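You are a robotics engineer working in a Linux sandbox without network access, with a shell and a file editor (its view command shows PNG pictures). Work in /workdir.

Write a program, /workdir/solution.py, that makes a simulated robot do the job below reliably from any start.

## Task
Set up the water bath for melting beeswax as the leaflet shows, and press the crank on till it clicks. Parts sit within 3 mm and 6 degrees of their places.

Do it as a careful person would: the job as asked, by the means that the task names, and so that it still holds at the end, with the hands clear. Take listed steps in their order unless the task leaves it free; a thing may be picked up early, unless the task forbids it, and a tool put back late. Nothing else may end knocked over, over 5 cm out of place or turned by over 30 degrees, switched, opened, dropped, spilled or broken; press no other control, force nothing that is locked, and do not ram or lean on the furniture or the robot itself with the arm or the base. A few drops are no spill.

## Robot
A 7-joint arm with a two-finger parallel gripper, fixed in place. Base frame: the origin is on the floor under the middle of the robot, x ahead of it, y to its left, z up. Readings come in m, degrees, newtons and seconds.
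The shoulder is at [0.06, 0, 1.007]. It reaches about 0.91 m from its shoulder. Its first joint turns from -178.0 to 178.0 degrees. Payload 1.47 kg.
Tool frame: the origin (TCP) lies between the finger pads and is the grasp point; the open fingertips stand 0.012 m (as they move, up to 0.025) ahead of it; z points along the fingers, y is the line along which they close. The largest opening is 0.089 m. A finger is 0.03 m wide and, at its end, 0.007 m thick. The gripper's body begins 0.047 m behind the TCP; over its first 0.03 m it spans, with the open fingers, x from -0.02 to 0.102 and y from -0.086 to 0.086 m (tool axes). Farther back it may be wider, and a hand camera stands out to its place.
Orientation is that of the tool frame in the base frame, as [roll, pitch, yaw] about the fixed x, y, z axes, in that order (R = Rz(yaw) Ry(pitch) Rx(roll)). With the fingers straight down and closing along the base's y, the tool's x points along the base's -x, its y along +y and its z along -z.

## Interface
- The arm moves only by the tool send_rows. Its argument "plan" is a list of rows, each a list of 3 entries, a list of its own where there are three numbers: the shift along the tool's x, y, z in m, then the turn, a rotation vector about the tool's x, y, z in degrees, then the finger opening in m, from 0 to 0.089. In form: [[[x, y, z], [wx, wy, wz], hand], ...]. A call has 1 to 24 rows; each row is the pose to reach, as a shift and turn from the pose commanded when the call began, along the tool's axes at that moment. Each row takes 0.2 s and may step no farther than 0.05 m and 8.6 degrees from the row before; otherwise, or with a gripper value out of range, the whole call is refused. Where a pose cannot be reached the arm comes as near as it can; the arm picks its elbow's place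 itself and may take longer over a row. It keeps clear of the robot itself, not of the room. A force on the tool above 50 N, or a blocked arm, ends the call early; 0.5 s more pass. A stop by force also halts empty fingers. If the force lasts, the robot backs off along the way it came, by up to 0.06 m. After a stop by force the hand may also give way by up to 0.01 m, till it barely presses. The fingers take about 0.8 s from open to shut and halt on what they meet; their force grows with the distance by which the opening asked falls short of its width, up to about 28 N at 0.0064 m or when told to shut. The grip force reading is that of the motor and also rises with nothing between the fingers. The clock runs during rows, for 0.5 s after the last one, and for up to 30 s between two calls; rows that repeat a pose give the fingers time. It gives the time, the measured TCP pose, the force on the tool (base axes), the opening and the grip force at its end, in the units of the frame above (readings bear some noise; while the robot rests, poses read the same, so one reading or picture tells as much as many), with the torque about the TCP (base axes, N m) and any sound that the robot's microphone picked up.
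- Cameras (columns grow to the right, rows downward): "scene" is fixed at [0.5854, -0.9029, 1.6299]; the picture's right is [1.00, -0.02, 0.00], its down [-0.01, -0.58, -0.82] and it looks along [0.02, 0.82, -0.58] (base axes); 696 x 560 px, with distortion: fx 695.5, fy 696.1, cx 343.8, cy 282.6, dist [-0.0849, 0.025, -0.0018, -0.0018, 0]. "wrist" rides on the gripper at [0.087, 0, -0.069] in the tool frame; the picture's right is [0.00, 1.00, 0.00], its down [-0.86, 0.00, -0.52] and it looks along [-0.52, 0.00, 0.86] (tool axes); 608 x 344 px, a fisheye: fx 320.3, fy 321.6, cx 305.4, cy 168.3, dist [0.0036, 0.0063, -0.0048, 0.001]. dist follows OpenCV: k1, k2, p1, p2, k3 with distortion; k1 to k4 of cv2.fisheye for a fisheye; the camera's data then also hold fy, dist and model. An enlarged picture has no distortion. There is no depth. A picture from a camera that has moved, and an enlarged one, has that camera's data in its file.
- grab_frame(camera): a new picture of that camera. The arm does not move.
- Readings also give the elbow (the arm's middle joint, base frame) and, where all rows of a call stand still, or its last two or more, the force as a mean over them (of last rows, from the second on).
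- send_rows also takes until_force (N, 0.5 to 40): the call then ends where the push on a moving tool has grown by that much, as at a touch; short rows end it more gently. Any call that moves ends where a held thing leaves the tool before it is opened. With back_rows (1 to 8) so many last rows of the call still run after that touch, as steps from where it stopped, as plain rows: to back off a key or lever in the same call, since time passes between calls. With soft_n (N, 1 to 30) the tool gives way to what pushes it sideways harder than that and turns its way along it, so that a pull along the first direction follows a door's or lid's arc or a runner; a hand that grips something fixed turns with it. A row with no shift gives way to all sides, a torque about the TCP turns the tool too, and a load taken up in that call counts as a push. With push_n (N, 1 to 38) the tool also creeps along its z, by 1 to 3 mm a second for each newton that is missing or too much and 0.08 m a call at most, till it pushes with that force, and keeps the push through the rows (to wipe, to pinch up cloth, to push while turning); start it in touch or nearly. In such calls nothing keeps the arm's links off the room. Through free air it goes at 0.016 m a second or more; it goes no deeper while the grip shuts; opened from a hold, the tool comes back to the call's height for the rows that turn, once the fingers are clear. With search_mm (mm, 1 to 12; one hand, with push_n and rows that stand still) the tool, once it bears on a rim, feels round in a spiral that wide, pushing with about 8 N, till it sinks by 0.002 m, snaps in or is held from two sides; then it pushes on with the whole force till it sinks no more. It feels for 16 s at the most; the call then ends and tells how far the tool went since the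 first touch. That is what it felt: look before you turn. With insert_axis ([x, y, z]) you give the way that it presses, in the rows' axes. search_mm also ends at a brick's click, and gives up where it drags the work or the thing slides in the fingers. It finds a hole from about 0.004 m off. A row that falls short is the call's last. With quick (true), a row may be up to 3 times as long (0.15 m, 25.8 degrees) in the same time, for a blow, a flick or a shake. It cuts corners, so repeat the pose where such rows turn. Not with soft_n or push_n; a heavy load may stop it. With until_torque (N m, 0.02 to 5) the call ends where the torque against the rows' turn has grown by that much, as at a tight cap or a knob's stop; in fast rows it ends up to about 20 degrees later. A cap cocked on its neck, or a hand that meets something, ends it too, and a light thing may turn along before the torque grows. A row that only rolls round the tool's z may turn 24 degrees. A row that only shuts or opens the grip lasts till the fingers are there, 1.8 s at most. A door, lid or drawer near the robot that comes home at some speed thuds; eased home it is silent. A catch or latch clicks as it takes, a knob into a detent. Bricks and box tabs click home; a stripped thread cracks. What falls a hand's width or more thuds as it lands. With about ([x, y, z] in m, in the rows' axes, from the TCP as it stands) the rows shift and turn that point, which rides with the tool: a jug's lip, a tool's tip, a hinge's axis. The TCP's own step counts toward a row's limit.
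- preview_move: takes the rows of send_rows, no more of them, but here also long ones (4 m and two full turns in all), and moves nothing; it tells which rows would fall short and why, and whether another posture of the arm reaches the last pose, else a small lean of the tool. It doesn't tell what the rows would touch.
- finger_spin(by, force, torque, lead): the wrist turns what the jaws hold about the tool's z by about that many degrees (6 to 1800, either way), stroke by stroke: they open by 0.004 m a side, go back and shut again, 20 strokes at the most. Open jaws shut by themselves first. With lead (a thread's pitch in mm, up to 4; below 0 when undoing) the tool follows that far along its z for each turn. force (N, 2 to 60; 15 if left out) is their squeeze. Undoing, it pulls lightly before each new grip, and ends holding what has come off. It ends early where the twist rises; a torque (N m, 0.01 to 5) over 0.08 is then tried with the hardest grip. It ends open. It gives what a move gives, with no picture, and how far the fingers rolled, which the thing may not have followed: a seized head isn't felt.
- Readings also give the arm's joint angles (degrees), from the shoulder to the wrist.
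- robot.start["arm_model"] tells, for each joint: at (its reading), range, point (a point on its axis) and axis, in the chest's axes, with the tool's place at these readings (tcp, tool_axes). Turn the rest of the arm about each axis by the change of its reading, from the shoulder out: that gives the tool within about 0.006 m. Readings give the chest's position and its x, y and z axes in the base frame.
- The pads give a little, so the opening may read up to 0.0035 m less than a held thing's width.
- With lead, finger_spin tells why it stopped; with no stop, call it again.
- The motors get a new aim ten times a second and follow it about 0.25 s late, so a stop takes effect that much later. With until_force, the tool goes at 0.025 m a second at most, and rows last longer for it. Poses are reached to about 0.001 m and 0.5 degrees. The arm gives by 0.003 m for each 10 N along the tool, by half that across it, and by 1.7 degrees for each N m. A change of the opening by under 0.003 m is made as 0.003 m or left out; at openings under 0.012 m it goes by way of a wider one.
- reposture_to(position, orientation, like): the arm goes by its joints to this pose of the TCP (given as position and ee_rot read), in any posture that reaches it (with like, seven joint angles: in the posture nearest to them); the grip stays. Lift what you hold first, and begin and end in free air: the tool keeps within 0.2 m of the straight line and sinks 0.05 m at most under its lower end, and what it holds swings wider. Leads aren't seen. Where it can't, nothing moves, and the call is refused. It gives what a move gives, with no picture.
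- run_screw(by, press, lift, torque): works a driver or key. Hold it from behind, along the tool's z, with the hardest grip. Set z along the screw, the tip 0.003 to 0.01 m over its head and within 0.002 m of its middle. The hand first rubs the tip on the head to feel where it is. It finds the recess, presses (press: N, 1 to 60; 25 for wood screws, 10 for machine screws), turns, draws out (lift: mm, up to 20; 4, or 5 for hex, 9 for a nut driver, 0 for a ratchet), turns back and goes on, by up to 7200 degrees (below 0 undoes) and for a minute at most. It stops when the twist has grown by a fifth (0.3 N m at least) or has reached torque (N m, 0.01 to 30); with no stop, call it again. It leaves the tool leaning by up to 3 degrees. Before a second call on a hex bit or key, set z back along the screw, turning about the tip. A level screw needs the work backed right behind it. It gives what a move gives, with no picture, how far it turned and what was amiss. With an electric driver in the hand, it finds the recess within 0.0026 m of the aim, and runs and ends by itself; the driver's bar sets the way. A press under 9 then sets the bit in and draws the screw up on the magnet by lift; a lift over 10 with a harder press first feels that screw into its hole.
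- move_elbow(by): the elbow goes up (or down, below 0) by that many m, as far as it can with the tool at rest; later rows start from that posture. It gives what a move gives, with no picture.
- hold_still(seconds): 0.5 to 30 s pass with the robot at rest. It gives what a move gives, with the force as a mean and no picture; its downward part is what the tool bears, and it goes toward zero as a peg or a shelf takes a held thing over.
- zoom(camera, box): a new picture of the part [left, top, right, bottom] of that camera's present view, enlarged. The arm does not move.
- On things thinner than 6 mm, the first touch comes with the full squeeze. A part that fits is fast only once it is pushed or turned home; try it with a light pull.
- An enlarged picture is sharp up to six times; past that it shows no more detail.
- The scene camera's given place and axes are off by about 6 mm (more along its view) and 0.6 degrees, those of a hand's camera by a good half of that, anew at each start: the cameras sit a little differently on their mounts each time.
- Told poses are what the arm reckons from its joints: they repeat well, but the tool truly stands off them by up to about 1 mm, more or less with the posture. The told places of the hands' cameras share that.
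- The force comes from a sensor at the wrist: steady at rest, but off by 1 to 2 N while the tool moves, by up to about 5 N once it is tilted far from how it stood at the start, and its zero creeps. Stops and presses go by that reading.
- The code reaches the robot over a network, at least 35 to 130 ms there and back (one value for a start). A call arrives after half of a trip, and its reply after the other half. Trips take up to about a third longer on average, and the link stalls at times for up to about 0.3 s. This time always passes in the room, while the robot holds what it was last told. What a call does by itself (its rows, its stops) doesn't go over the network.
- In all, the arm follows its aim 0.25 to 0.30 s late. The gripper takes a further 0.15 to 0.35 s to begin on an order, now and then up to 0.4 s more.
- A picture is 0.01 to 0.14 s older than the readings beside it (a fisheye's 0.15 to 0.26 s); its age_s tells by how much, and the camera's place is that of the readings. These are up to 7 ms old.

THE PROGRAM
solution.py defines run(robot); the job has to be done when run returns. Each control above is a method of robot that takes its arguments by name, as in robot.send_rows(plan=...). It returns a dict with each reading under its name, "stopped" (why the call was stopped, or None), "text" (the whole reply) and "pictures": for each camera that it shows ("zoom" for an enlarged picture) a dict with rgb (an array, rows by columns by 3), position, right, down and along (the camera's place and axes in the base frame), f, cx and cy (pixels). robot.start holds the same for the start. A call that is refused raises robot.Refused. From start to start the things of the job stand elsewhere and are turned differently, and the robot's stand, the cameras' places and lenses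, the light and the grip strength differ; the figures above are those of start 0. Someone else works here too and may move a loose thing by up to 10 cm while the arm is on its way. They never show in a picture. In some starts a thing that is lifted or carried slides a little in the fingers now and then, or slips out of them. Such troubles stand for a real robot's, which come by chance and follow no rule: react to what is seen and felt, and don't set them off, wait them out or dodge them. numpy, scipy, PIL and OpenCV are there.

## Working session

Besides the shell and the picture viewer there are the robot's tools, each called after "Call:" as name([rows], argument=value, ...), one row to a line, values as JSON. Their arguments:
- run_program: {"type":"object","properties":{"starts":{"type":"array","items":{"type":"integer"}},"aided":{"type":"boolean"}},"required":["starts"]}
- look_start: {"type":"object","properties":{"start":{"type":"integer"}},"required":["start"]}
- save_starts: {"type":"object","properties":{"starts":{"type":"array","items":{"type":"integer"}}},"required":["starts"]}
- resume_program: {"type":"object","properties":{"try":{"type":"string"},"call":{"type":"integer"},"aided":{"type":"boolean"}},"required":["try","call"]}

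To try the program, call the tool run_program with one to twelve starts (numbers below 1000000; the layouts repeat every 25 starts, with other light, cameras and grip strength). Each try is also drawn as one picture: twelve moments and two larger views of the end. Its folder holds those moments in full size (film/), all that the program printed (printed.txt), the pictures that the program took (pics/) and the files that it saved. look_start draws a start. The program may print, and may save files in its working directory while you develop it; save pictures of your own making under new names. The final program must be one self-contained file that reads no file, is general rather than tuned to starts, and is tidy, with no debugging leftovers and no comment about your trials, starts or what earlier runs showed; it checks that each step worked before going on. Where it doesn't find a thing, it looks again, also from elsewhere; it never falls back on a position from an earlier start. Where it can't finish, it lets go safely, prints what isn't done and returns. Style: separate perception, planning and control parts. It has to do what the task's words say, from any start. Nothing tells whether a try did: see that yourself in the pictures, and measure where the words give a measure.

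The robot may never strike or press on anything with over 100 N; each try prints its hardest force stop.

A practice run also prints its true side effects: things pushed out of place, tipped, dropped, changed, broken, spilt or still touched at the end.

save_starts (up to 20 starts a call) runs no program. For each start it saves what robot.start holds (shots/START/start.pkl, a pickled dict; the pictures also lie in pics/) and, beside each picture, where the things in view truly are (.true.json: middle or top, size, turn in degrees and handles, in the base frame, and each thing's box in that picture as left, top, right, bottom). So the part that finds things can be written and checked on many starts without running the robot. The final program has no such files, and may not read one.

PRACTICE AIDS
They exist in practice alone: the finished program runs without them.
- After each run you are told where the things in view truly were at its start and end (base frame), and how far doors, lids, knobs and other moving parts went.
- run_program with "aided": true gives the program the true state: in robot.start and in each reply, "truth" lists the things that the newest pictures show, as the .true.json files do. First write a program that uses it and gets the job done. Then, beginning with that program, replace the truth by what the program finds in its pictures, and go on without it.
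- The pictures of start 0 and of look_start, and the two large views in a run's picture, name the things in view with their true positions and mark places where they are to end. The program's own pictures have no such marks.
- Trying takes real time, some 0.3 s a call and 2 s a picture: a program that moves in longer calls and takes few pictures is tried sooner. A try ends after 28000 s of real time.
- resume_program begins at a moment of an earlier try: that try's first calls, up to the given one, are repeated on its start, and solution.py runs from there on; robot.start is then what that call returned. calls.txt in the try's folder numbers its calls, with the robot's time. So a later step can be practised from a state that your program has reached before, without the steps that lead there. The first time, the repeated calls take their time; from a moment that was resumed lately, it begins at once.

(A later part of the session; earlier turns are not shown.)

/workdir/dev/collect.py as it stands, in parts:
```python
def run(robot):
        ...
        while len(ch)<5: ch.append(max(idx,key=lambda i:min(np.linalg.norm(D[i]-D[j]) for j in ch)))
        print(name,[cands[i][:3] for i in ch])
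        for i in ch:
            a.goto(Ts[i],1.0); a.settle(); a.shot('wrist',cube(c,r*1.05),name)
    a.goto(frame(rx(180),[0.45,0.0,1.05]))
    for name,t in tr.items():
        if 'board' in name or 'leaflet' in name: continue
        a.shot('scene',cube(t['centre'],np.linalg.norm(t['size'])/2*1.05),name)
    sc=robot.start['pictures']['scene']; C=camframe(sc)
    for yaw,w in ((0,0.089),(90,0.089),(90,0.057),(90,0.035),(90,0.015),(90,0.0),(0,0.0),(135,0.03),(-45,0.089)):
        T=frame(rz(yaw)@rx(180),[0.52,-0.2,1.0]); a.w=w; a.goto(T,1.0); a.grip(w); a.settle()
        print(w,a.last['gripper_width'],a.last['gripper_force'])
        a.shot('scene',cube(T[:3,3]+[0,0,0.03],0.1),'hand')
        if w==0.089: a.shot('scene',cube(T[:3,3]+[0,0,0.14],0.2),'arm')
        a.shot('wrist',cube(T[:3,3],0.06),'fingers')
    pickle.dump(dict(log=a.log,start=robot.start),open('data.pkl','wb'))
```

View /workdir/pics/b.png

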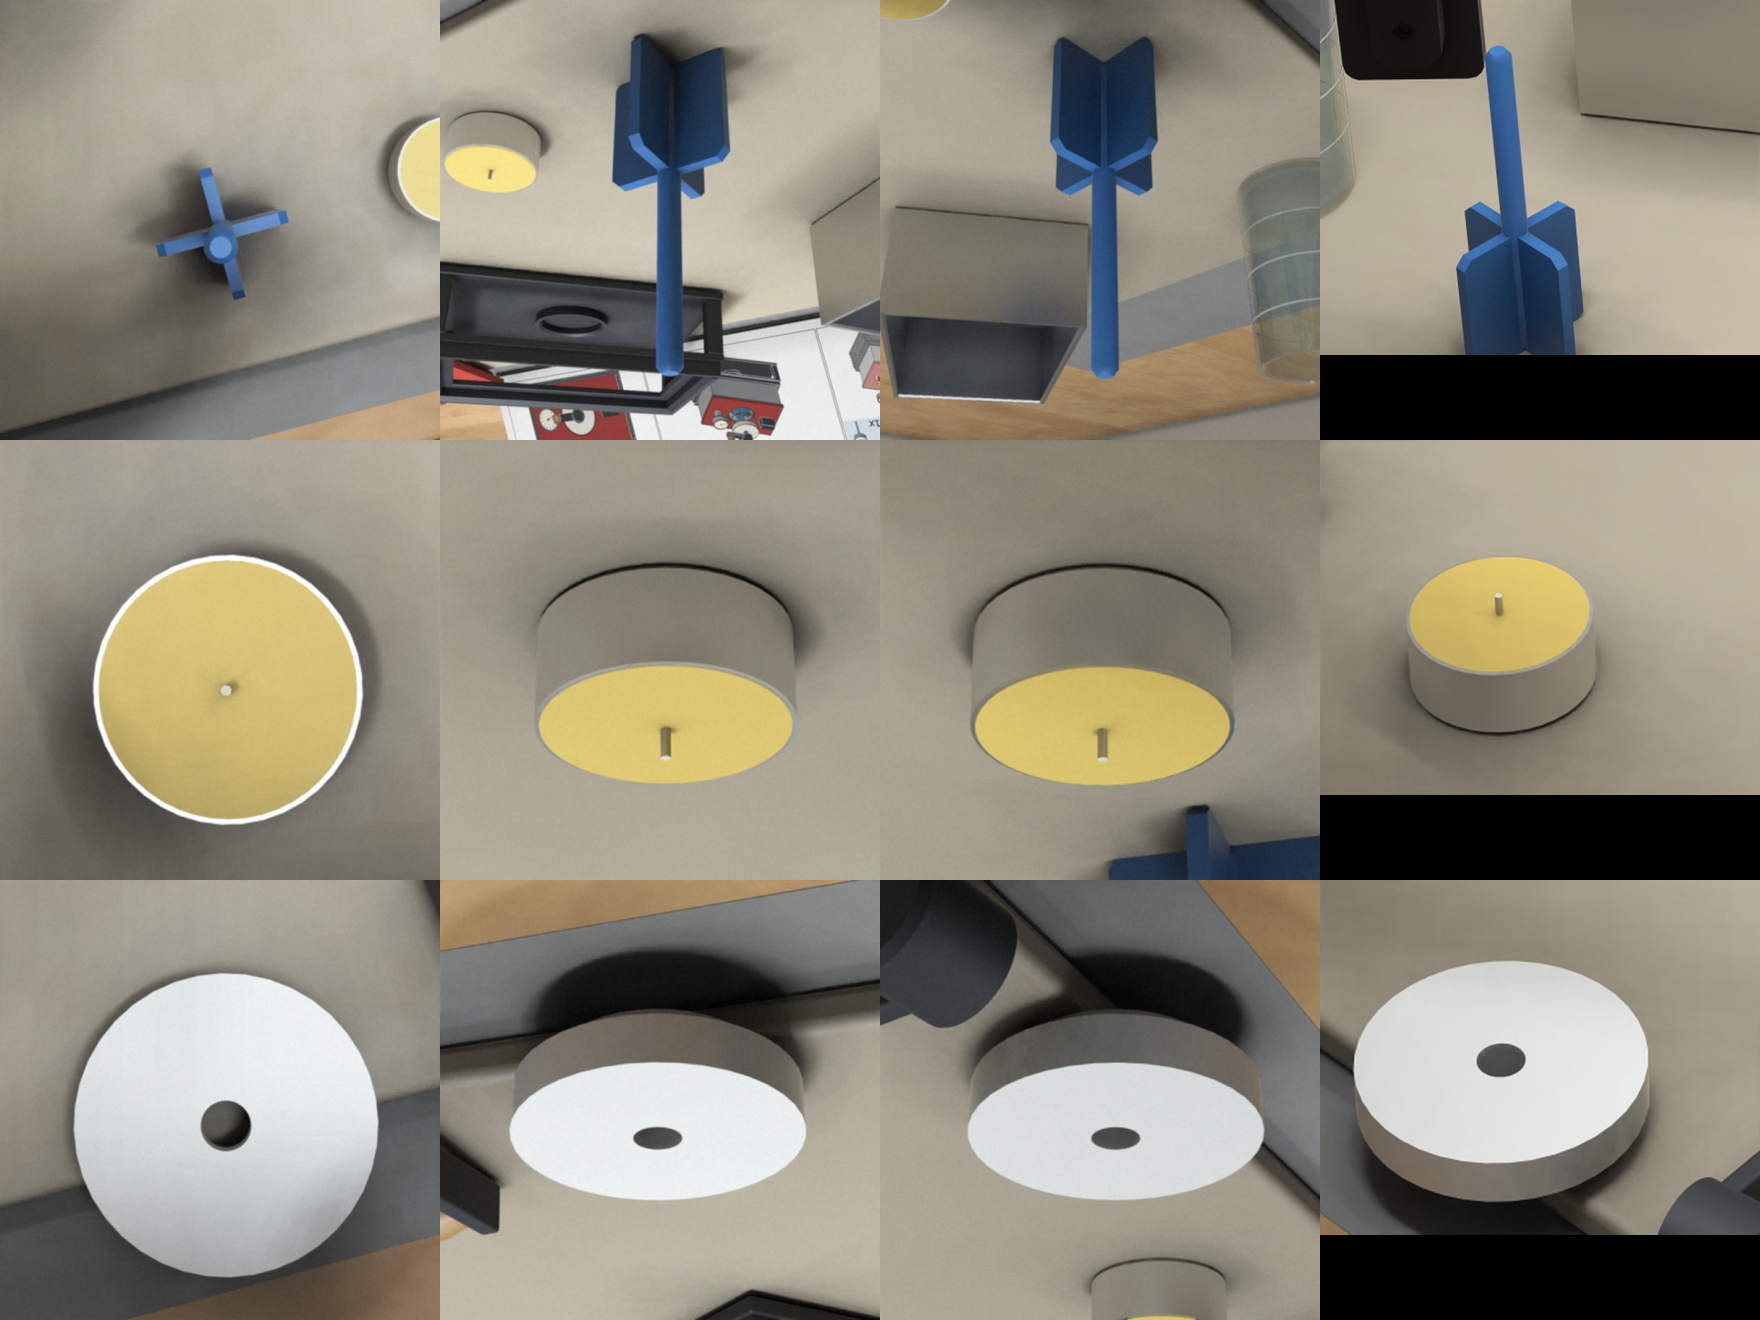

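View /workdir/pics/c.png

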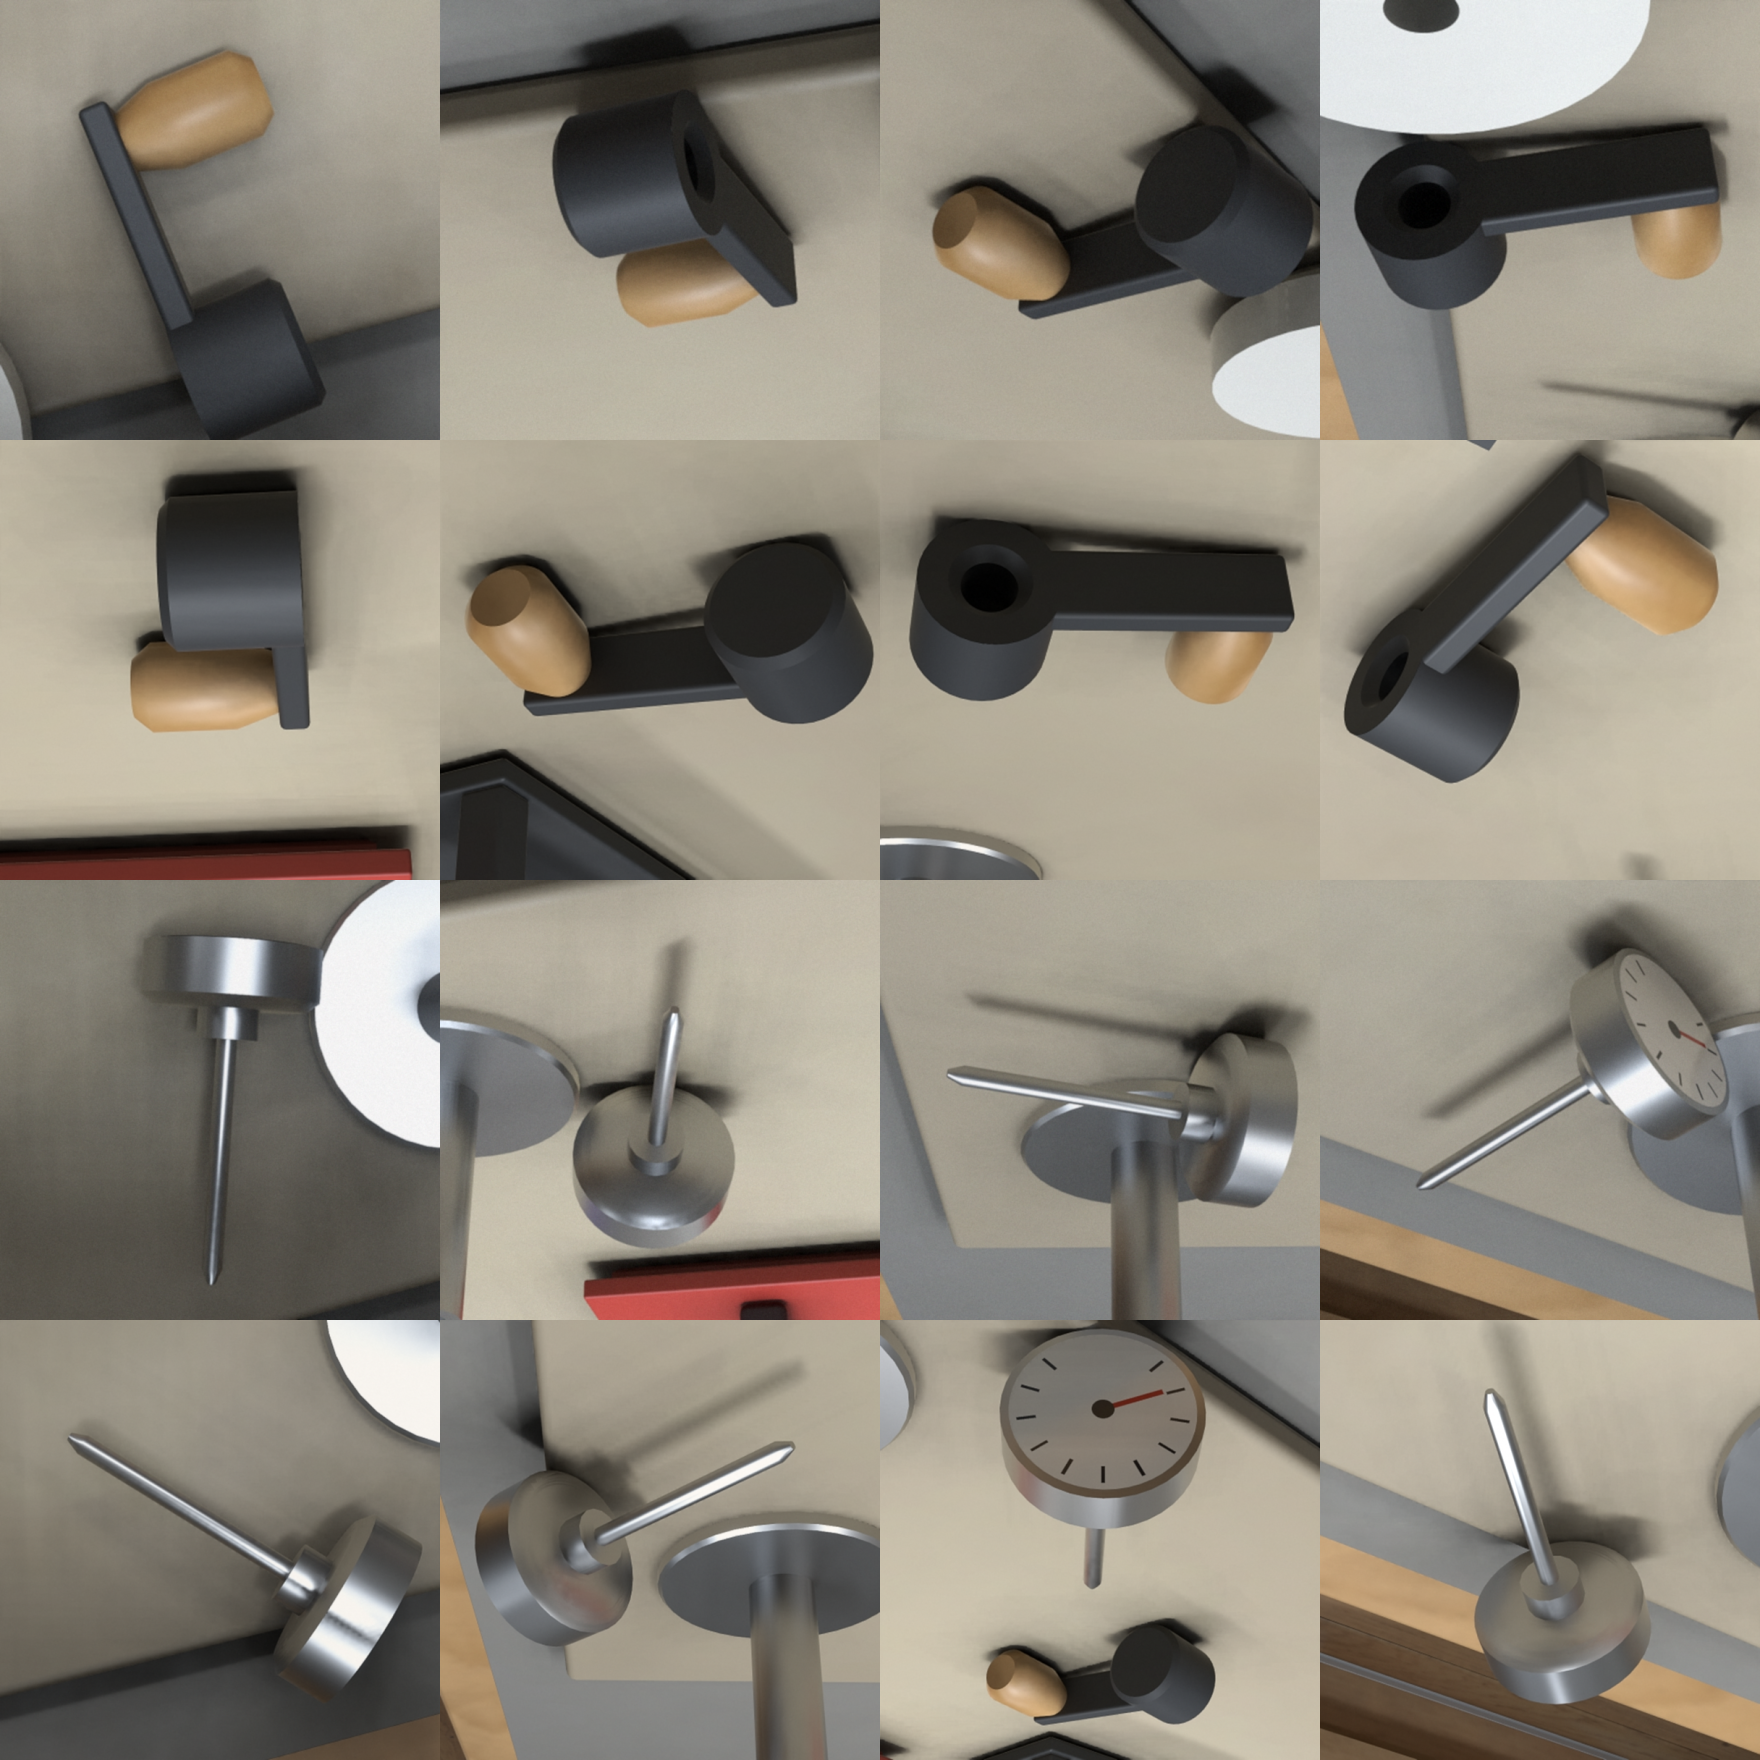

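```bash
cd /workdir; cat > src/a_geometry.py <<'EOF'
"""Sets up the water bath of the leaflet.

In the leaflet's order: the stand stays where it is; then come the tea light, the
pan, the cover, the beaker, the paddle, the lid, the crank and the thermometer.

The file has five parts: geometry, the shapes of the things, perception, planning
and control. Lengths are in metres, except that shapes are drawn in millimetres.
"""
import itertools

import cv2
import numpy as np
from scipy.spatial.transform import Rotation

# ======================================================================
# Geometry
# ======================================================================

MM = 0.001
X, Y, Z = np.eye(3)


def unit(v):
    v = np.asarray(v, float)
    return v / np.maximum(np.linalg.norm(v, axis=-1, keepdims=True), 1e-12)


def rotation(vector):
    return Rotation.from_rotvec(vector).as_matrix()


def rotation_vector(matrix):
    return Rotation.from_matrix(matrix).as_rotvec()


def about(axis, degrees):
    return rotation(np.radians(degrees) * np.asarray(axis, float))


def frame(turn=np.eye(3), origin=(0.0, 0.0, 0.0)):
    pose = np.eye(4)
    pose[:3, :3], pose[:3, 3] = turn, origin
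    return pose


def inverse(pose):
    return frame(pose[:3, :3].T, -pose[:3, :3].T @ pose[:3, 3])


def carry(pose, points):
    """Points of a frame in its parent's axes; a stack of poses gives a stack of point sets."""
    moved = np.asarray(points) @ np.swapaxes(pose[..., :3, :3], -1, -2)
    return moved + (pose[:3, 3] if pose.ndim == 2 else pose[:, None, :3, 3])


def shifted(pose, shift):
    """The pose (or stack of poses) moved along the base's axes."""
    moved = pose.copy()
    moved[..., :3, 3] += shift
    return moved


def twisted(pose, twist):
    """The pose shifted by twist[:3] and turned by twist[3:], both in its own axes."""
    return pose @ frame(rotation(twist[3:]), twist[:3])


def angle_between(a, b):
    return float(np.degrees(np.arccos(np.clip(unit(a) @ unit(b), -1, 1))))


def turn_onto(a, b):
    """The shortest rotation that takes direction a to direction b."""
    return about(unit(np.cross(a, b)), angle_between(a, b))


def pose_gap(a, b):
    """Distance and angle (degrees) between two poses."""
    return (float(np.linalg.norm(a[:3, 3] - b[:3, 3])),
            float(np.degrees(np.linalg.norm(rotation_vector(a[:3, :3].T @ b[:3, :3])))))


def straight_path(a, b, step=0.02, degrees=6.0):
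    """Evenly spaced poses from a (left out) to b."""
    distance, angle = pose_gap(a, b)
    count = int(max(1, np.ceil(distance / step), np.ceil(angle / degrees)))
    turn = rotation_vector(a[:3, :3].T @ b[:3, :3])
    return np.array([frame(a[:3, :3] @ rotation(turn * s), a[:3, 3] + (b[:3, 3] - a[:3, 3]) * s)
                     for s in np.arange(1, count + 1) / count])


def wrap(degrees, period=360.0):
    return (degrees + period / 2) % period - period / 2


def heading(direction):
    return float(np.degrees(np.arctan2(direction[1], direction[0])))


EOF
cat > src/b_shape.py <<'EOF'
# ======================================================================
# Shapes
# ======================================================================

class Solid:
    """A convex block given by its bounding planes, with an optional convex bore."""

    def __init__(self, planes, corners, bore=None):
        self.planes, self.corners, self.bore = planes, corners, bore
        self.centre = (corners.min(0) + corners.max(0)) / 2
        self.radius = np.linalg.norm(corners - self.centre, axis=1).max()

    def distance(self, points):
        """Signed distance of points; never more than the true one."""
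        distance = (points @ self.planes[:, :3].T - self.planes[:, 3]).max(-1)
        if self.bore is not None:
            distance = np.maximum(distance, -self.bore.distance(points))
        return distance

    def span(self, points, eye, shrink):
        """Where the lines from points (0) to the eye (1) enter and leave the block."""
        room = self.planes[:, 3] - shrink - points @ self.planes[:, :3].T
        rate = (eye - points) @ self.planes[:, :3].T
        cross = room / np.where(np.abs(rate) < 1e-12, 1e-12, rate)
        return (np.where(rate <= -1e-12, cross, 0.0).max(1).clip(0, None),
                np.where(rate > -1e-12, cross, 1.0).min(1).clip(None, 1))

    def hides(self, points, eye, shrink):
        enter, leave = self.span(points, eye, shrink)
        hidden = enter < leave
        if self.bore is not None:
            bore_enter, bore_leave = self.bore.span(points, eye, -shrink)
            hidden &= ~((bore_enter <= enter) & (bore_leave >= leave))
        return hidden


def block(x, y, z, bore=None):
    """A box between the given limits (mm)."""
    low, high = np.sort(np.array([x, y, z], float), axis=1).T * MM
    planes = np.vstack([np.c_[np.eye(3), high], np.c_[-np.eye(3), -low]])
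    return Solid(planes, np.array(list(itertools.product(*zip(low, high)))), bore)


def turned(profile, x=0.0, bore=None):
    """A convex body of revolution about an upright axis at x; profile: (radius, z) upwards, mm."""
    profile, centre = np.array(profile, float) * MM, X * x * MM
    sides = 32 if profile[:, 0].max() > 0.015 else 16
    angles = np.arange(sides) * 2 * np.pi / sides
    outward = np.c_[np.cos(angles), np.sin(angles), np.zeros(sides)]
    planes = [[0, 0, -1, -profile[0, 1]], [0, 0, 1, profile[-1, 1]]]
    for (r0, z0), (r1, z1) in zip(profile, profile[1:]):
        normals = unit(outward * (z1 - z0) - Z * (r1 - r0))
        touch = centre + outward * r0 * np.cos(np.pi / sides) + Z * z0
        planes.extend(np.c_[normals, (normals * touch).sum(1)])
    return Solid(np.array(planes), np.vstack([centre + outward * r + Z * z for r, z in profile]), bore)


def bore(radius, x=0.0):
    return turned([(radius, -500), (radius, 500)], x)


def line(a, b, weight=1.0, spacing=2.5):
    """Samples of a straight edge: rows of point, direction and weight."""
    a, b = np.array(a, float), np.array(b, float)
    count = max(2, int(np.linalg.norm(b - a) / spacing))
    steps = (np.arange(count)[:, None] + 0.5) / count
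    return np.c_[(a + (b - a) * steps) * MM, np.tile(unit(b - a), (count, 1)), np.full(count, weight)]


def loop(corners, weight=1.0, spacing=2.5):
    return np.vstack([line(a, b, weight, spacing) for a, b in zip(corners, corners[1:] + corners[:1])])


def rectangle(half_x, half_y, z, weight=1.0, x=0.0, spacing=4.0):
    return loop([(x + i * half_x, j * half_y, z) for i, j in ((1, 1), (-1, 1), (-1, -1), (1, -1))],
                weight, spacing)


def uprights(half_x, half_y, z0, z1, weight=1.0):
    return np.vstack([line((i * half_x, j * half_y, z0), (i * half_x, j * half_y, z1), weight, 4.0)
                      for i in (1, -1) for j in (1, -1)])


def circle(radius, z, weight=1.0, x=0.0):
    count = int(max(16, 2.6 * radius))
    angles = np.arange(count) * 2 * np.pi / count
    cos, sin, zero = np.cos(angles), np.sin(angles), np.zeros(count)
    return np.c_[(x + radius * cos) * MM, radius * sin * MM, zero + z * MM, -sin, cos, zero, zero + weight]


def flank(profile, weight=1.0, x=0.0):
    """Samples of a surface of revolution, whose outline depends on the view: x, radius, z, slope, weight."""
    rows = []
    for (r0, z0), (r1, z1) in zip(profile, profile[1:]):
        samples = line((r0, 0, z0), (r1, 0, z1), weight, 1.8)
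        rows.extend([x * MM, r, z, (r1 - r0) / (z1 - z0), weight] for r, z in samples[:, [0, 2]])
    return np.array(rows)


class Shape:
    """What a thing fills (solids) and the edges that it shows, in its own frame."""

    def __init__(self, solids, edges=(), flanks=(), clear=False):
        self.solids, self.clear = solids, clear
        self.edges = np.vstack([np.zeros((0, 7)), *edges])
        self.flanks = np.vstack([np.zeros((0, 5)), *flanks])
        self.corners = np.vstack([solid.corners for solid in solids])
        self.centre = (self.corners.min(0) + self.corners.max(0)) / 2
        self.radius = np.linalg.norm(self.corners - self.centre, axis=1).max()
        self._skin = None

    def contours(self, eye):
        """Edge and outline samples as seen from the eye, hidden ones included."""
        x, radius, z, slope, weight = self.flanks.T
        sideways = np.maximum(np.hypot(eye[0] - x, eye[1]), 1e-6)
        cosine = (radius + slope * (eye[2] - z)) / sideways
        rows = [self.edges]
        for sign in (1, -1):
            angle = np.arctan2(eye[1], eye[0] - x) + sign * np.arccos(cosine.clip(-1, 1))
            cos, sin = np.cos(angle), np.sin(angle)
            along = unit(np.c_[slope * cos, slope * sin, np.ones(len(x))])
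            rows.append(np.c_[x + radius * cos, radius * sin, z, along, weight][np.abs(cosine) < 0.97])
        return np.vstack(rows)

    def hides(self, points, eye, shrink):
        hidden = np.zeros(len(points), bool)
        if self.clear or not len(points):
            return hidden
        rays = unit(eye - points)
        for solid in self.solids:
            offset = solid.centre - points
            near = ~hidden & (np.linalg.norm(np.cross(offset, rays), axis=1) < solid.radius + abs(shrink))
            if near.any():
                hidden[near] = solid.hides(points[near], eye, shrink)
        return hidden

    def distance(self, points, reach=0.03):
        """Signed distance of each point, capped at reach."""
        distance = np.full(len(points), reach)
        for solid in self.solids:
            near = ((points > solid.corners.min(0) - reach) & (points < solid.corners.max(0) + reach)).all(1)
            if near.any():
                distance[near] = np.minimum(distance[near], solid.distance(points[near]))
        return distance


EOF
cat > src/d_fit.py <<'EOF'
# ======================================================================
# Perception: pictures, and fitting shapes to their edges
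# ======================================================================

class Body:
    """A shape at a pose: in the base frame or, while it is held, in the tool frame."""

    def __init__(self, name, shape, pose, held=False):
        self.name, self.shape, self.pose, self.held = name, shape, pose, held

    def placed(self, tool):
        return tool @ self.pose if self.held else self.pose

    def moved(self, pose, held=False):
        return Body(self.name, self.shape, pose, held)

    @property
    def centre(self):
        return carry(self.pose, self.shape.centre)


def camera_pose(picture):
    axes = np.c_[picture["right"], picture["down"], picture["along"]]
    return frame(Rotation.from_matrix(axes).as_matrix(), picture["position"])


class Camera:
    """A camera's lens, and how far it truly sits from its told place."""

    def __init__(self, name, picture, doubt):
        self.name, self.doubt, self.error = name, doubt, np.zeros(6)
        self.fisheye = picture.get("model") == "fisheye"
        self.focus = np.array([picture["f"], picture.get("fy", picture["f"])])
        self.middle = np.array([picture["cx"], picture["cy"]])
        self.dist = picture.get("dist", [0.0] * 5)
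        self.size = np.array(picture["rgb"].shape[1::-1])

    def pixels(self, points):
        """Where points in the camera's axes appear in its plain, distorted picture."""
        flat = points[:, :2] / np.maximum(points[:, 2:], 1e-3)
        r, k = np.maximum(np.linalg.norm(flat, axis=1, keepdims=True), 1e-9), self.dist
        if self.fisheye:
            angle = np.arctan(r)
            scale = angle * np.polyval([k[3], k[2], k[1], k[0], 1], angle ** 2) / r
        else:
            scale = np.polyval([k[1], k[0], 1], np.minimum(r, 1.0) ** 2)
        return flat * scale * self.focus + self.middle


class View:
    """An undistorted picture with the camera's pose and the hand's state."""

    COLOUR_AXES = np.array([[1 / 3, 1 / 3, 1 / 3], [0.9, -0.9, 0.0], [0.35, 0.35, -0.7]], np.float32)

    def __init__(self, picture, camera, tool, opening):
        self.rgb, self.camera, self.tool, self.opening = picture["rgb"], camera, tool, opening
        self.focus, self.middle = picture["f"], np.array([picture["cx"], picture["cy"]])
        self.told, self.size = camera_pose(picture), np.array(self.rgb.shape[1::-1])
        self.slip = np.zeros(6)
        self._levels = {}

    @property
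    def pose(self):
        return twisted(twisted(self.told, self.camera.error), self.slip)

    def project(self, points):
        """Pixels and depths of points in the base frame."""
        local = carry(inverse(self.pose), points)
        depth = np.maximum(local[..., 2], 1e-3)
        return local[..., :2] / depth[..., None] * self.focus + self.middle, depth

    def inside(self, pixels, margin=2):
        return ((pixels > margin) & (pixels < self.size - 1 - margin)).all(-1)

    def level(self, halvings):
        """Log brightness and two colour channels, halved in size so often, and their grain."""
        if halvings not in self._levels:
            if halvings:
                image = cv2.pyrDown(self.level(halvings - 1)[0])
            else:
                image = cv2.GaussianBlur(self.rgb.astype(np.float32), (0, 0), 0.7)
                image = np.log(image + 25.0) @ self.COLOUR_AXES.T
            self._levels[halvings] = image, float(np.median(np.linalg.norm(np.diff(image[::4], axis=1), axis=2)))
        return self._levels[halvings]


def sample(image, pixels):
    """The image's values at an array of pixel positions."""
    grid = pixels.reshape(len(pixels), -1, 2).astype(np.float32)
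    values = cv2.remap(image, grid, None, cv2.INTER_LINEAR, borderMode=cv2.BORDER_REPLICATE)
    return values.reshape(pixels.shape[:-1] + image.shape[2:])


def hidden_by(bodies, view, points, own=None):
    """Which points the bodies hide; other bodies than the points' own get a safety rim."""
    hidden, eye = np.zeros(len(points), bool), view.pose[:3, 3]
    for body in bodies:
        back = inverse(body.placed(view.tool))
        shrink = 0.0002 if body is own else -0.0015 if body.name == "hand" else 0.0005
        hidden[~hidden] = body.shape.hides(carry(back, points[~hidden]), carry(back, eye), shrink)
    return hidden


class Trace:
    """A body's visible contour points in one view, and the picture's edges across each of them."""

    STEPS = 24

    def __init__(self, view, body, others, reach):
        self.view, self.body = view, body
        pose, eye = body.placed(view.tool), view.pose[:3, 3]
        rows = body.shape.contours(carry(inverse(pose), eye))
        points, along = carry(pose, rows[:, :3]), rows[:, 3:6] @ pose[:3, :3].T
        pixels, depth = view.project(points)
        tangent = (view.project(points + along * 1e-4)[0] - pixels) * (depth / view.focus / 1e-4)[:, None]
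        keep = view.inside(pixels, 4) & (np.linalg.norm(tangent, axis=1) > 0.25)
        keep[keep] = ~hidden_by([body] + others, view, points[keep], body)
        self.rows, self.points, self.pixels = rows[keep], points[keep], pixels[keep]
        self.weight = rows[keep, 6] * np.minimum(1.0, np.linalg.norm(tangent[keep], axis=1) + 0.2)
        self.count = int(keep.sum())
        if not self.count:
            return
        tangent = unit(tangent[keep])
        self.normal = np.c_[-tangent[:, 1], tangent[:, 0]]
        slant = ((self.pixels - view.middle) * self.normal).sum(1) / view.focus
        self.gradient = np.c_[self.normal, -slant] @ view.pose[:3, :3].T
        self._read_edges(tangent, depth[keep] / view.focus, reach)

    def _read_edges(self, tangent, grain_size, reach):
        """Fills offsets (m across the contour) and strengths (0 to 1) of the edges within reach."""
        pixel = float(np.median(grain_size))
        halvings = int(max(0, np.ceil(np.log2(reach / pixel / self.STEPS))))
        image, grain = self.view.level(halvings)
        scale = 2 ** halvings
        half = int(np.clip(np.ceil(reach / pixel / scale), 4, self.STEPS)) + 3
        across = np.arange(-half, half + 1)
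        taps = np.linspace(-1, 1, 5) * np.clip(0.0009 / pixel / scale, 1.0, 5.0)
        grid = (self.pixels[:, None, None] / scale + across[:, None, None] * self.normal[:, None, None]
                + taps[:, None] * tangent[:, None, None])
        profile = sample(image, grid).mean(2)
        slope = np.linalg.norm(profile[:, 2:] - profile[:, :-2], axis=2)
        padded = np.pad(slope, ((0, 0), (2, 2)), mode="edge")
        before, here, after = slope[:, :-2], slope[:, 1:-1], slope[:, 2:]
        sharp = here - 0.7 * np.minimum(padded[:, :-6], padded[:, 6:])
        strength = sharp ** 2 / (sharp ** 2 + (2.0 * grain + 0.015) ** 2)
        self.strength = np.where((here > before) & (here >= after) & (sharp > 0), strength, 0.0)
        bend = np.maximum(2 * here - before - after, 1e-9)
        self.step = (grain_size * scale)[:, None]
        self.offsets = (across[2:-2] + np.clip(0.5 * (after - before) / bend, -0.5, 0.5)) * self.step

    def rates(self, pose):
        """How each offset changes as the contour is twisted in the axes of the given frame."""
        lever = np.cross(self.points - pose[:3, 3], self.gradient)
        return np.c_[self.gradient @ pose[:3, :3], lever @ pose[:3, :3]]

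    def support(self, shift, blur):
        """Each edge's strength, faded with its distance from the shifted contour."""
        blur = np.maximum(blur, 0.8 * self.step)
        return self.strength * np.exp(-0.5 * ((self.offsets - shift) / blur) ** 2)

    def match(self, blur):
        """The offset of the best edge for each point, and the trust in it."""
        support = self.support(0.0, blur)
        best = support.argmax(1)[:, None]
        return (np.take_along_axis(self.offsets, best, 1)[:, 0],
                np.take_along_axis(support, best, 1)[:, 0] * self.weight)

    def ratings(self, shifts, blur):
        """The summed support for each of many sets of shifts."""
        grid = np.arange(-self.STEPS - 1, self.STEPS + 2)
        table = np.stack([self.support(k * self.step, blur).max(1) for k in grid], 1) * self.weight[:, None]
        table[:, [0, -1]] = 0
        index = np.rint(shifts / self.step[:, 0]).astype(int).clip(grid[0], grid[-1]) - grid[0]
        return table[np.arange(self.count), index].sum(1)


def traces_of(body, views, scene, reach):
    traces = []
    for view in views:
        others = [other for other in scene if other.name != body.name]
        traces.append(Trace(view, body, others + [hand_body(view.opening)], reach))
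    return [trace for trace in traces if trace.count]


def doubt(shift, tilt, spin=None, lift=None):
    """Standard deviations of a twist: shift and lift in m, tilt and spin (about z) in degrees."""
    spin, lift = tilt if spin is None else spin, shift if lift is None else lift
    return np.r_[shift, shift, lift, np.radians([tilt, tilt, spin])]


def pivot_of(body, upright):
    """The frame, at the body's middle, in which its doubt is given."""
    return frame(np.eye(3) if upright else body.pose[:3, :3], body.centre)


def twist_body(body, pivot, twist):
    body.pose = twisted(pivot, twist) @ inverse(pivot) @ body.pose


def hunt(body, views, scene, spread, upright=True, rounds=2):
    """Random search, within the spread, for the pose at which the contours find most edges."""
    random = np.random.default_rng(0)
    for _ in range(rounds):
        pivot = pivot_of(body, upright)
        reach = 2.2 * max(spread[:3].max(), 0.7 * spread[3:].max() * body.shape.radius, 0.0007)
        traces = traces_of(body, views, scene, reach)
        if not traces:
            return
        rates = [trace.rates(trace.view.tool @ pivot if body.held else pivot) for trace in traces]
        seeds = np.zeros((1, 6))
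        for width, count in ((1.0, 2500), (0.3, 1000), (0.1, 500)):
            twists = seeds[random.integers(len(seeds), size=count)] + random.normal(size=(count, 6)) * spread * width
            twists[:len(seeds)] = seeds
            blur = reach * (0.02 + 0.07 * width)
            rating = sum(trace.ratings(twists @ rate.T, blur) for trace, rate in zip(traces, rates))
            rating *= np.exp(-0.01 * ((twists / spread) ** 2).sum(1))
            seeds = twists[np.argsort(-rating)[:10]]
        twist_body(body, pivot, seeds[0])
        spread = spread * 0.4


EDGE_NOISE = 0.0004


def settle(body, views, scene, spread, upright=True, blurs=(0.001, 0.0007, 0.0005, 0.0004, 0.0003)):
    """Least-squares polish of a pose; returns the share of its contours that lies on edges."""
    done = np.zeros(6)
    for blur in blurs:
        pivot = pivot_of(body, upright)
        normal, right = np.diag(spread ** -2.0), -done / spread ** 2
        for trace in traces_of(body, views, scene, 3 * blur):
            rates = trace.rates(trace.view.tool @ pivot if body.held else pivot)
            offset, trust = trace.match(blur)
            trust = trust / (EDGE_NOISE ** 2 + 4 * trace.step[:, 0] ** 2)
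            normal, right = normal + (rates.T * trust) @ rates, right + (rates.T * trust) @ offset
        twist = np.linalg.solve(normal, right)
        twist_body(body, pivot, twist)
        done += twist
    return agreement(body, views, scene)


def agreement(body, views, scene, blur=0.0005):
    traces = traces_of(body, views, scene, 3 * blur)
    return sum(trace.match(blur)[1].sum() for trace in traces) / (sum(t.weight.sum() for t in traces) + 5.0)


def adjust(bodies, spreads, views, scene, cameras, blurs, slip=doubt(0.0003, 0.03)):
    """Joint least squares for the poses of bodies, the mounts of cameras and a slight slip of each view.

    A body that is held, such as a finger, counts as known."""
    free = [body for body in bodies if not body.held]
    items = free + cameras + views
    column = {id(item): slice(6 * i, 6 * i + 6) for i, item in enumerate(items)}
    sigma = np.concatenate(list(spreads) + [camera.doubt for camera in cameras] + [slip] * len(views))
    done = np.concatenate([np.zeros(6 * len(free))] + [c.error for c in cameras] + [v.slip for v in views])
    for blur in blurs:
        normal, right = np.diag(sigma ** -2.0), -done / sigma ** 2
        for body in bodies:
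            for trace in traces_of(body, views, scene, 3 * blur):
                rates, view = np.zeros((trace.count, len(sigma))), trace.view
                if not body.held:
                    rates[:, column[id(body)]] = trace.rates(pivot_of(body, True))
                    rates[:, column[id(view)]] = -trace.rates(view.pose)
                if view.camera in cameras:
                    rates[:, column[id(view.camera)]] = -trace.rates(view.pose)
                offset, trust = trace.match(blur)
                trust = trust / (EDGE_NOISE ** 2 + 4 * trace.step[:, 0] ** 2)
                normal, right = normal + (rates.T * trust) @ rates, right + (rates.T * trust) @ offset
        change = np.linalg.solve(normal, right)
        done = done + change
        for body in free:
            twist_body(body, pivot_of(body, True), change[column[id(body)]])
        for camera in cameras:
            camera.error = done[column[id(camera)]]
        for view in views:
            view.slip = done[column[id(view)]]


EOF
cat > src/c_parts.py <<'EOF'
def stand_shape():
    posts = [block((i * 75, i * 87), (j * 45, j * 57), (3, 42)) for i in (1, -1) for j in (1, -1)]
    ledge = block((-88, 88), (-58, 58), (41, 45), block((-70, 70), (-40, 40), (0, 99)))
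    lip = block((-86, 86), (-56, 56), (45, 55), block((-80, 80), (-50, 50), (0, 99)))
    ring = turned([(23.5, 3), (23.5, 8)], bore=bore(20.5))
    edges = [rectangle(88, 58, 3), rectangle(88, 58, 0), rectangle(88, 58, 45), rectangle(88, 58, 41), rectangle(70, 40, 45),rectangle(70, 40, 41),
             rectangle(86, 56, 54), circle(23.5, 8), circle(20.5, 8),circle(23.5, 3), circle(20.5, 3)]
    return Shape([block((-88, 88), (-58, 58), (0, 3)), ledge, lip, ring] + posts, edges)


def tealight_shape():
    return Shape([turned([(19, 0), (19, 16)])], [circle(18.3, 16), circle(19, 0.5, 0.5)], [flank([(19, 1), (19, 15)])])


def pan_shape():
    walls = block((-78, 78), (-48, 48), (0, 55), block((-75, 75), (-45, 45), (3, 99)))
    edges = [rectangle(78, 48, 55), rectangle(75, 45, 55), rectangle(78, 48, 0, 0.3), uprights(78, 48, 0, 55, 0.5)]
    return Shape([walls], edges)


def cover_shape():
    solids = [block((-81, 81), (-51, 51), (7, 12), bore(29)), block((-73, 73), (-43, 43), (0, 7), bore(29)),
              block((-68, -42), (-7, 7), (12, 32)), turned([(9, 12), (9, 24)], 57, bore(2.5, 57))]
    edges = [rectangle(81, 51, 12), rectangle(81, 51, 7, 0.3), circle(30.5, 12), circle(28.5, 9), circle(9, 24, 1, 57), circle(5.5, 24, 1, 57)]
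    return Shape(solids, edges)


def beaker_shape():
    edges = [circle(27, 85), circle(24.5, 85), circle(27, 0.5), circle(24.5, 3), circle(27, 20), circle(27, 40), circle(27, 60)]
    return Shape([turned([(27, 0), (27, 85)], bore=turned([(24.5, 3), (24.5, 99)]))], edges,
                 [flank([(27, 2), (27, 83)])], clear=True)


def paddle_shape():
    shaft = [(4, 0), (4, 109), (2.4, 112)]
    edges = [circle(2.4, 112)]
    for turn in (0, 90, 180, 270):
        blade = np.vstack([line((5, y, 45), (19, y, 45)) for y in (2, -2)] + [line((22, y, 4), (22, y, 42)) for y in (2, -2)])
        edges.append(np.c_[blade[:, :3] @ about(Z, turn).T, blade[:, 3:6] @ about(Z, turn).T, blade[:, 6]])
    solids = [turned(shaft), block((-22, 22), (-2, 2), (0, 45)), block((-2, 2), (-22, 22), (0, 45))]
    return Shape(solids, edges, [flank([(4, 46)] + shaft[1:])])


def lid_shape():
    solids = [turned([(28.5, 6), (28.5, 16)], bore=bore(4.7)), turned([(22, 0), (23.5, 6)], bore=bore(4.7))]
    return Shape(solids, [circle(28.5, 16), circle(4.7, 16), circle(28.5, 6, 0.4)], [flank([(28.5, 6), (28.5, 16)], 0.6)])


def crank_shape():
    hub, grip = [(11, 0), (11, 18), (9.5, 20)], [(5, 5), (7.5, 13), (7.5, 26), (4.5, 29)]
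    solids = [turned(hub, bore=turned([(4.3, -9), (4.3, 15)])), block((8, 46), (-6, 6), (0, 5)), turned(grip, 40)]
    edges = [circle(11, 0), circle(9.5, 20, 0.5), circle(11, 18), circle(4.5, 29, 1, 40), circle(7.5, 26, 0.3, 40)]
    edges += [line((11, y, z), (45, y, z)) for y in (5.7, -5.7) for z in (0.3, 4.7)]
    edges += [line((45.7, -5, z), (45.7, 5, z)) for z in (0.3, 4.7)]
    return Shape(solids, edges, [flank(hub), flank(grip, 1, 40)])


def thermometer_shape():
    stem, neck, dial = [(0.6, 0), (2, 4), (2, 47)], [(5, 47), (5, 54)], [(16, 54), (17.5, 56), (17.5, 66)]
    edges = [circle(17.5, 66), circle(16, 66), circle(17.5, 56), circle(5, 47)]
    return Shape([turned(stem), turned(neck), turned(dial)], edges, [flank(stem), flank(neck), flank(dial)])


def holder_shape():
    foot, post = [(30, 0), (30, 3), (29, 4)], [(8, 4), (8, 55)]
    return Shape([turned(foot), turned(post)], [circle(30, 3), circle(29, 4), circle(8, 55), circle(5, 55)], [flank(post)])


def hand_body(opening):
    h = opening / MM / 2
    return Body("hand", Shape([block((-17, 17), (s * (h - 1), s * (h + 12)), (-40, 26)) for s in (1, -1)]
                              + [block((-40, 22), (-60, 60), (-150, -47))]), np.eye(4), True)


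EOF
cat > dev/lib.py <<'EOF'
import sys,pickle,glob,time
src=''.join(open(f).read() for f in sorted(glob.glob('/workdir/src/*.py')))
open('/tmp/_all.py','w').write(src)
exec(compile(src,'/tmp/_all.py','exec'))
np.set_printoptions(precision=4,suppress=True,linewidth=160)
def overlay(view,bodies,scene,zoom=1.0,gamma=0.7,reach=0.0015):
    im=(255*(view.rgb/255.)**gamma).astype(np.uint8)
    im=cv2.resize(im,None,fx=zoom,fy=zoom,interpolation=cv2.INTER_CUBIC if zoom>1 else cv2.INTER_AREA)
    for b in bodies:
        for t in traces_of(b,[view],scene,reach):
            o,tr=t.match(0.0005)
            for p,w in zip(t.pixels,tr/t.weight):
                cv2.circle(im,tuple(np.rint(((p+0.5)*zoom-0.5)*8).astype(int)),9,(0,255,0) if w>0.4 else (255,0,255),-1,cv2.LINE_AA,3)
    return im
def mont(ims,cols,path,size=None):
    if size: ims=[cv2.resize(i,None,fx=size/max(i.shape[:2]),fy=size/max(i.shape[:2]),interpolation=cv2.INTER_AREA) for i in ims]
    h=max(i.shape[0] for i in ims); w=max(i.shape[1] for i in ims)
    rows=-(-len(ims)//cols); M=np.zeros((rows*h,cols*w,3),np.uint8)
    for k,i in enumerate(ims): M[(k//cols)*h:(k//cols)*h+i.shape[0],(k%cols)*w:(k%cols)*w+i.shape[1]]=i
    cv2.imwrite(path,M[...,::-1])
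NAMES={'warmer stand':'stand','unlit tea light':'tealight','oblong water pan':'pan','red pan cover':'cover','melting beaker':'beaker','stirring paddle':'paddle','beaker lid':'lid','dial thermometer':'thermometer','stirring crank':'crank','holder':'holder','thermometer holder':'holder','beige prep board':'board','water bath leaflet':'leaflet'}
EOF
cat > dev/meas.py <<'EOF'
exec(open('/workdir/dev/lib.py').read())
def load(runs):
    log=[];
    for r in runs:
        d=pickle.load(open(f'/workdir/runs/{r}/data.pkl','rb')); log+=d['log']
    st=d['start']
    cams={'wrist':Camera('wrist',st['pictures']['wrist'],doubt(0.004,0.4)),'scene':Camera('scene',st['pictures']['scene'],doubt(0.008,0.7))}
    views={}
    for e in log: views.setdefault(NAMES.get(e['tag'],e['tag']),[]).append(View(e['pic'],cams[e['cam']],e['tool'],e['w']))
    tr={}
    for e in log:
        for t in e['truth']: tr[NAMES[t['name']]]=t
    return cams,views,tr
def body_from(n,t,R=None):
    sh=globals()[n+'_shape'](); R=about(Z,t['yaw']) if R is None else R
    return Body(n,sh,frame(R,np.array(t['centre'])-R@sh.centre))
def report(b,views,scene,blur=0.0008):
    # per feature: radial/normal and z correction, in mm
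    rows=[];A=[];O=[];W=[]
    for t in traces_of(b,views,scene,3*blur):
        if t.view.camera.name=='x': continue
        o,w=t.match(blur); g=t.gradient@b.placed(t.view.tool)[:3,:3]
        rows.append(t.rows);A.append(g);O.append(o);W.append(w/t.weight)
    rows=np.vstack(rows);A=np.vstack(A);O=np.concatenate(O);W=np.concatenate(W)
    keys={}
    for i,r in enumerate(rows):
        p=r[:3]/MM;d=r[3:6]
        if abs(d[2])<1e-6 and False: pass
        cx=0
        for c in (0,CX.get(b.name,0)):
            if abs((p[0]-c)*d[0]+p[1]*d[1])<1e-3 and abs(d[2])<1e-6: k=('circ',c,round(np.hypot(p[0]-c,p[1]),1),round(p[2],1)); u=unit([p[0]-c,p[1],0]); v=Z; break
        else:
            if abs(d[0])>0.9999: k=('alongx',round(abs(p[1]),1),round(p[2],1)); u=Y*np.sign(p[1]); v=Z
            elif abs(d[1])>0.9999: k=('alongy',round(abs(p[0]),1),round(p[2],1)); u=X*np.sign(p[0]); v=Z
            else:
                c=CX.get(b.name,0); c=c if abs(p[0]-c)<abs(p[0]) else 0
                k=('side',c,round(np.hypot(p[0]-c,p[1])*1)/1,round(abs(d[2]),2)); u=unit([p[0]-c,p[1],0]); v=Z*0
        keys.setdefault(k,[]).append((A[i]@u,A[i]@v,O[i],W[i]))
    print('--',b.name,b.centre,'tilt %.2f'%angle_between(b.pose[:3,2],Z),'yaw %.2f'%heading(b.pose[:3,0]),'agree %.2f'%agreement(b,views,scene))
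    for k,v in sorted(keys.items(),key=lambda kv:str(kv[0])):
        v=np.array(v)
        if len(v)<14: continue
        J=v[:,:2];w=v[:,3]
        s=np.linalg.solve((J.T*w)@J+0.3*np.eye(2),(J.T*w)@v[:,2])
        res=np.sqrt(np.average((v[:,2]-J@s)**2,weights=w+1e-9))
        print('   ',*k,'n',len(v),'sup %.2f'%w.mean(),'dr %.2f dz %.2f'%tuple(s/MM),'rms %.2f'%(res/MM))
CX={'cover':57,'crank':40}
EOF
cat > dev/t1.py <<'EOF'
exec(open('/workdir/dev/meas.py').read())
cams,views,tr=load(['006_start0','007_start0'])
names=['stand','tealight','pan','cover','beaker','paddle','lid','holder']
B={n:body_from(n,tr[n]) for n in names}
# per-view offsets to initialise the camera errors
t0=time.time()
for cam in cams.values():
    A=[];b=[]
    for n in ('stand','tealight','pan','cover','lid','paddle'):
        for v in views[n]:
            if v.camera is not cam: continue
            c=B[n].moved(B[n].pose.copy())
            hunt(c,[v],[],doubt(0.005 if cam.name=='wrist' else 0.01,0.3),rounds=3); s=settle(c,[v],[],doubt(0.002,0.3))
            p0=carry(inverse(v.pose),B[n].centre); p1=carry(inverse(v.pose),c.centre)
            print(cam.name,n,'%.2f'%s,(p1-p0)/MM,p0[2].round(2))
            M=np.c_[-np.eye(3),np.cross(np.eye(3),p0)]
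            A.append(M*np.array([1,1,.3])[:,None]);b.append((p1-p0)*[1,1,.3])
    A=np.vstack(A)/0.001;b=np.concatenate(b)/0.001
    w=np.ones(len(b))
    for _ in range(10):
        e=np.linalg.solve((A.T*w)@A+np.diag(cam.doubt**-2.),(A.T*w)@b); w=1/(1+(A@e-b)**2)
    cam.error=e; print(e[:3]/MM,np.degrees(e[3:]))
print(time.time()-t0)
pickle.dump({n:c.error for n,c in cams.items()},open('/tmp/cal0.pkl','wb'))
EOF
python3 dev/t1.py
```

```text
Traceback (most recent call last):
  File "/workdir/dev/t1.py", line 2, in <module>
    cams,views,tr=load(['006_start0','007_start0'])
                  ~~~~^^^^^^^^^^^^^^^^^^^^^^^^^^^^^
  File "<string>", line 12, in load
KeyError: 'guest towel'
```

```bash
cd /workdir; sed -i "s/tr\[NAMES\[t\['name'\]\]\]=t/tr[NAMES.get(t['name'],t['name'])]=t/" dev/meas.py; echo "print({k:(v['centre'],v['size'],v['yaw']) for k,v in tr.items() if k not in names})" >> dev/t1.py; python3 dev/t1.py
```

```text
wrist stand 0.59 [-1.0042  5.3742  0.1916] 0.24
wrist stand 0.65 [1.835  6.732  5.0767] 0.24
wrist stand 0.69 [1.9941 5.4305 4.7897] 0.24
wrist stand 0.70 [0.8679 6.9575 5.6443] 0.24
wrist stand 0.67 [2.1296 5.3669 3.8322] 0.24
wrist tealight 0.90 [ 1.4454  3.7506 -3.8208] 0.23
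wrist tealight 0.85 [1.1507 4.7799 6.6608] 0.24
wrist tealight 0.87 [0.0645 4.4904 5.9397] 0.23
wrist tealight 0.82 [0.2292 4.537  5.7758] 0.23
wrist tealight 0.74 [ 0.9361  4.5204 -3.1446] 0.23
wrist pan 0.77 [0.742  3.4614 4.9578] 0.24
wrist pan 0.80 [1.1709 3.3511 7.4058] 0.24
wrist pan 0.80 [0.3256 3.3741 7.0047] 0.24
wrist pan 0.77 [1.6158 3.1018 7.1141] 0.24
wrist pan 0.80 [0.1524 3.219  7.2694] 0.24
wrist cover 0.74 [0.1291 3.2904 6.1232] 0.24
wrist cover 0.75 [0.0019 3.2196 6.4229] 0.24
wrist cover 0.74 [-0.0776  3.3217  6.3142] 0.24
wrist cover 0.75 [0.207  3.5221 6.3152] 0.24
wrist cover 0.75 [-0.3096  4.1296  6.1303] 0.24
wrist lid 0.94 [0.1675 4.0304 5.0193] 0.23
wrist lid 0.92 [1.5967 4.1314 5.661 ] 0.23
wrist lid 0.91 [0.8794 4.1841 6.0649] 0.23
wrist lid 0.93 [0.8815 4.2772 4.8372] 0.24
wrist lid 0.93 [0.0944 4.5451 5.1799] 0.24
wrist paddle 0.88 [ 0.1833  3.3119 -8.1151] 0.22
wrist paddle 0.91 [1.4511 4.2055 6.378 ] 0.22
wrist paddle 0.91 [0.6395 4.5476 6.8486] 0.22
wrist paddle 0.86 [1.1394 3.4346 8.35  ] 0.22
wrist paddle 0.87 [-0.3271  4.514   6.0253] 0.22
[-0.5821 -3.5769 -5.6464] [ 0.1138 -0.0111  0.0048]
scene stand 0.63 [-7.2908  1.0338  5.2513] 1.4
scene tealight 0.86 [-8.4214  4.8482  1.1436] 1.36
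scene tealight 0.86 [-8.4989  4.9137  2.0601] 1.36
scene pan 0.80 [-9.0677  4.543  -3.6973] 1.56
scene cover 0.76 [-6.1186  3.4394 -6.3435] 1.31
scene lid 0.94 [-7.3623  4.5106 -8.7104] 1.27
scene lid 0.92 [-7.7577  5.3269 -2.5604] 1.27
scene paddle 0.93 [-8.5321  4.5555 -4.8491] 1.38
[ 3.5539 -4.0274  2.53  ] [0.0109 0.2016 0.1893]
3.049517869949341Traceback (most recent call last):
  File "/workdir/dev/t1.py", line 25, in <module>
    print({k:(v['centre'],v['size'],v['yaw']) for k,v in tr.items() if k not in names})
                          ~^^^^^^^^
KeyError: 'size'
```

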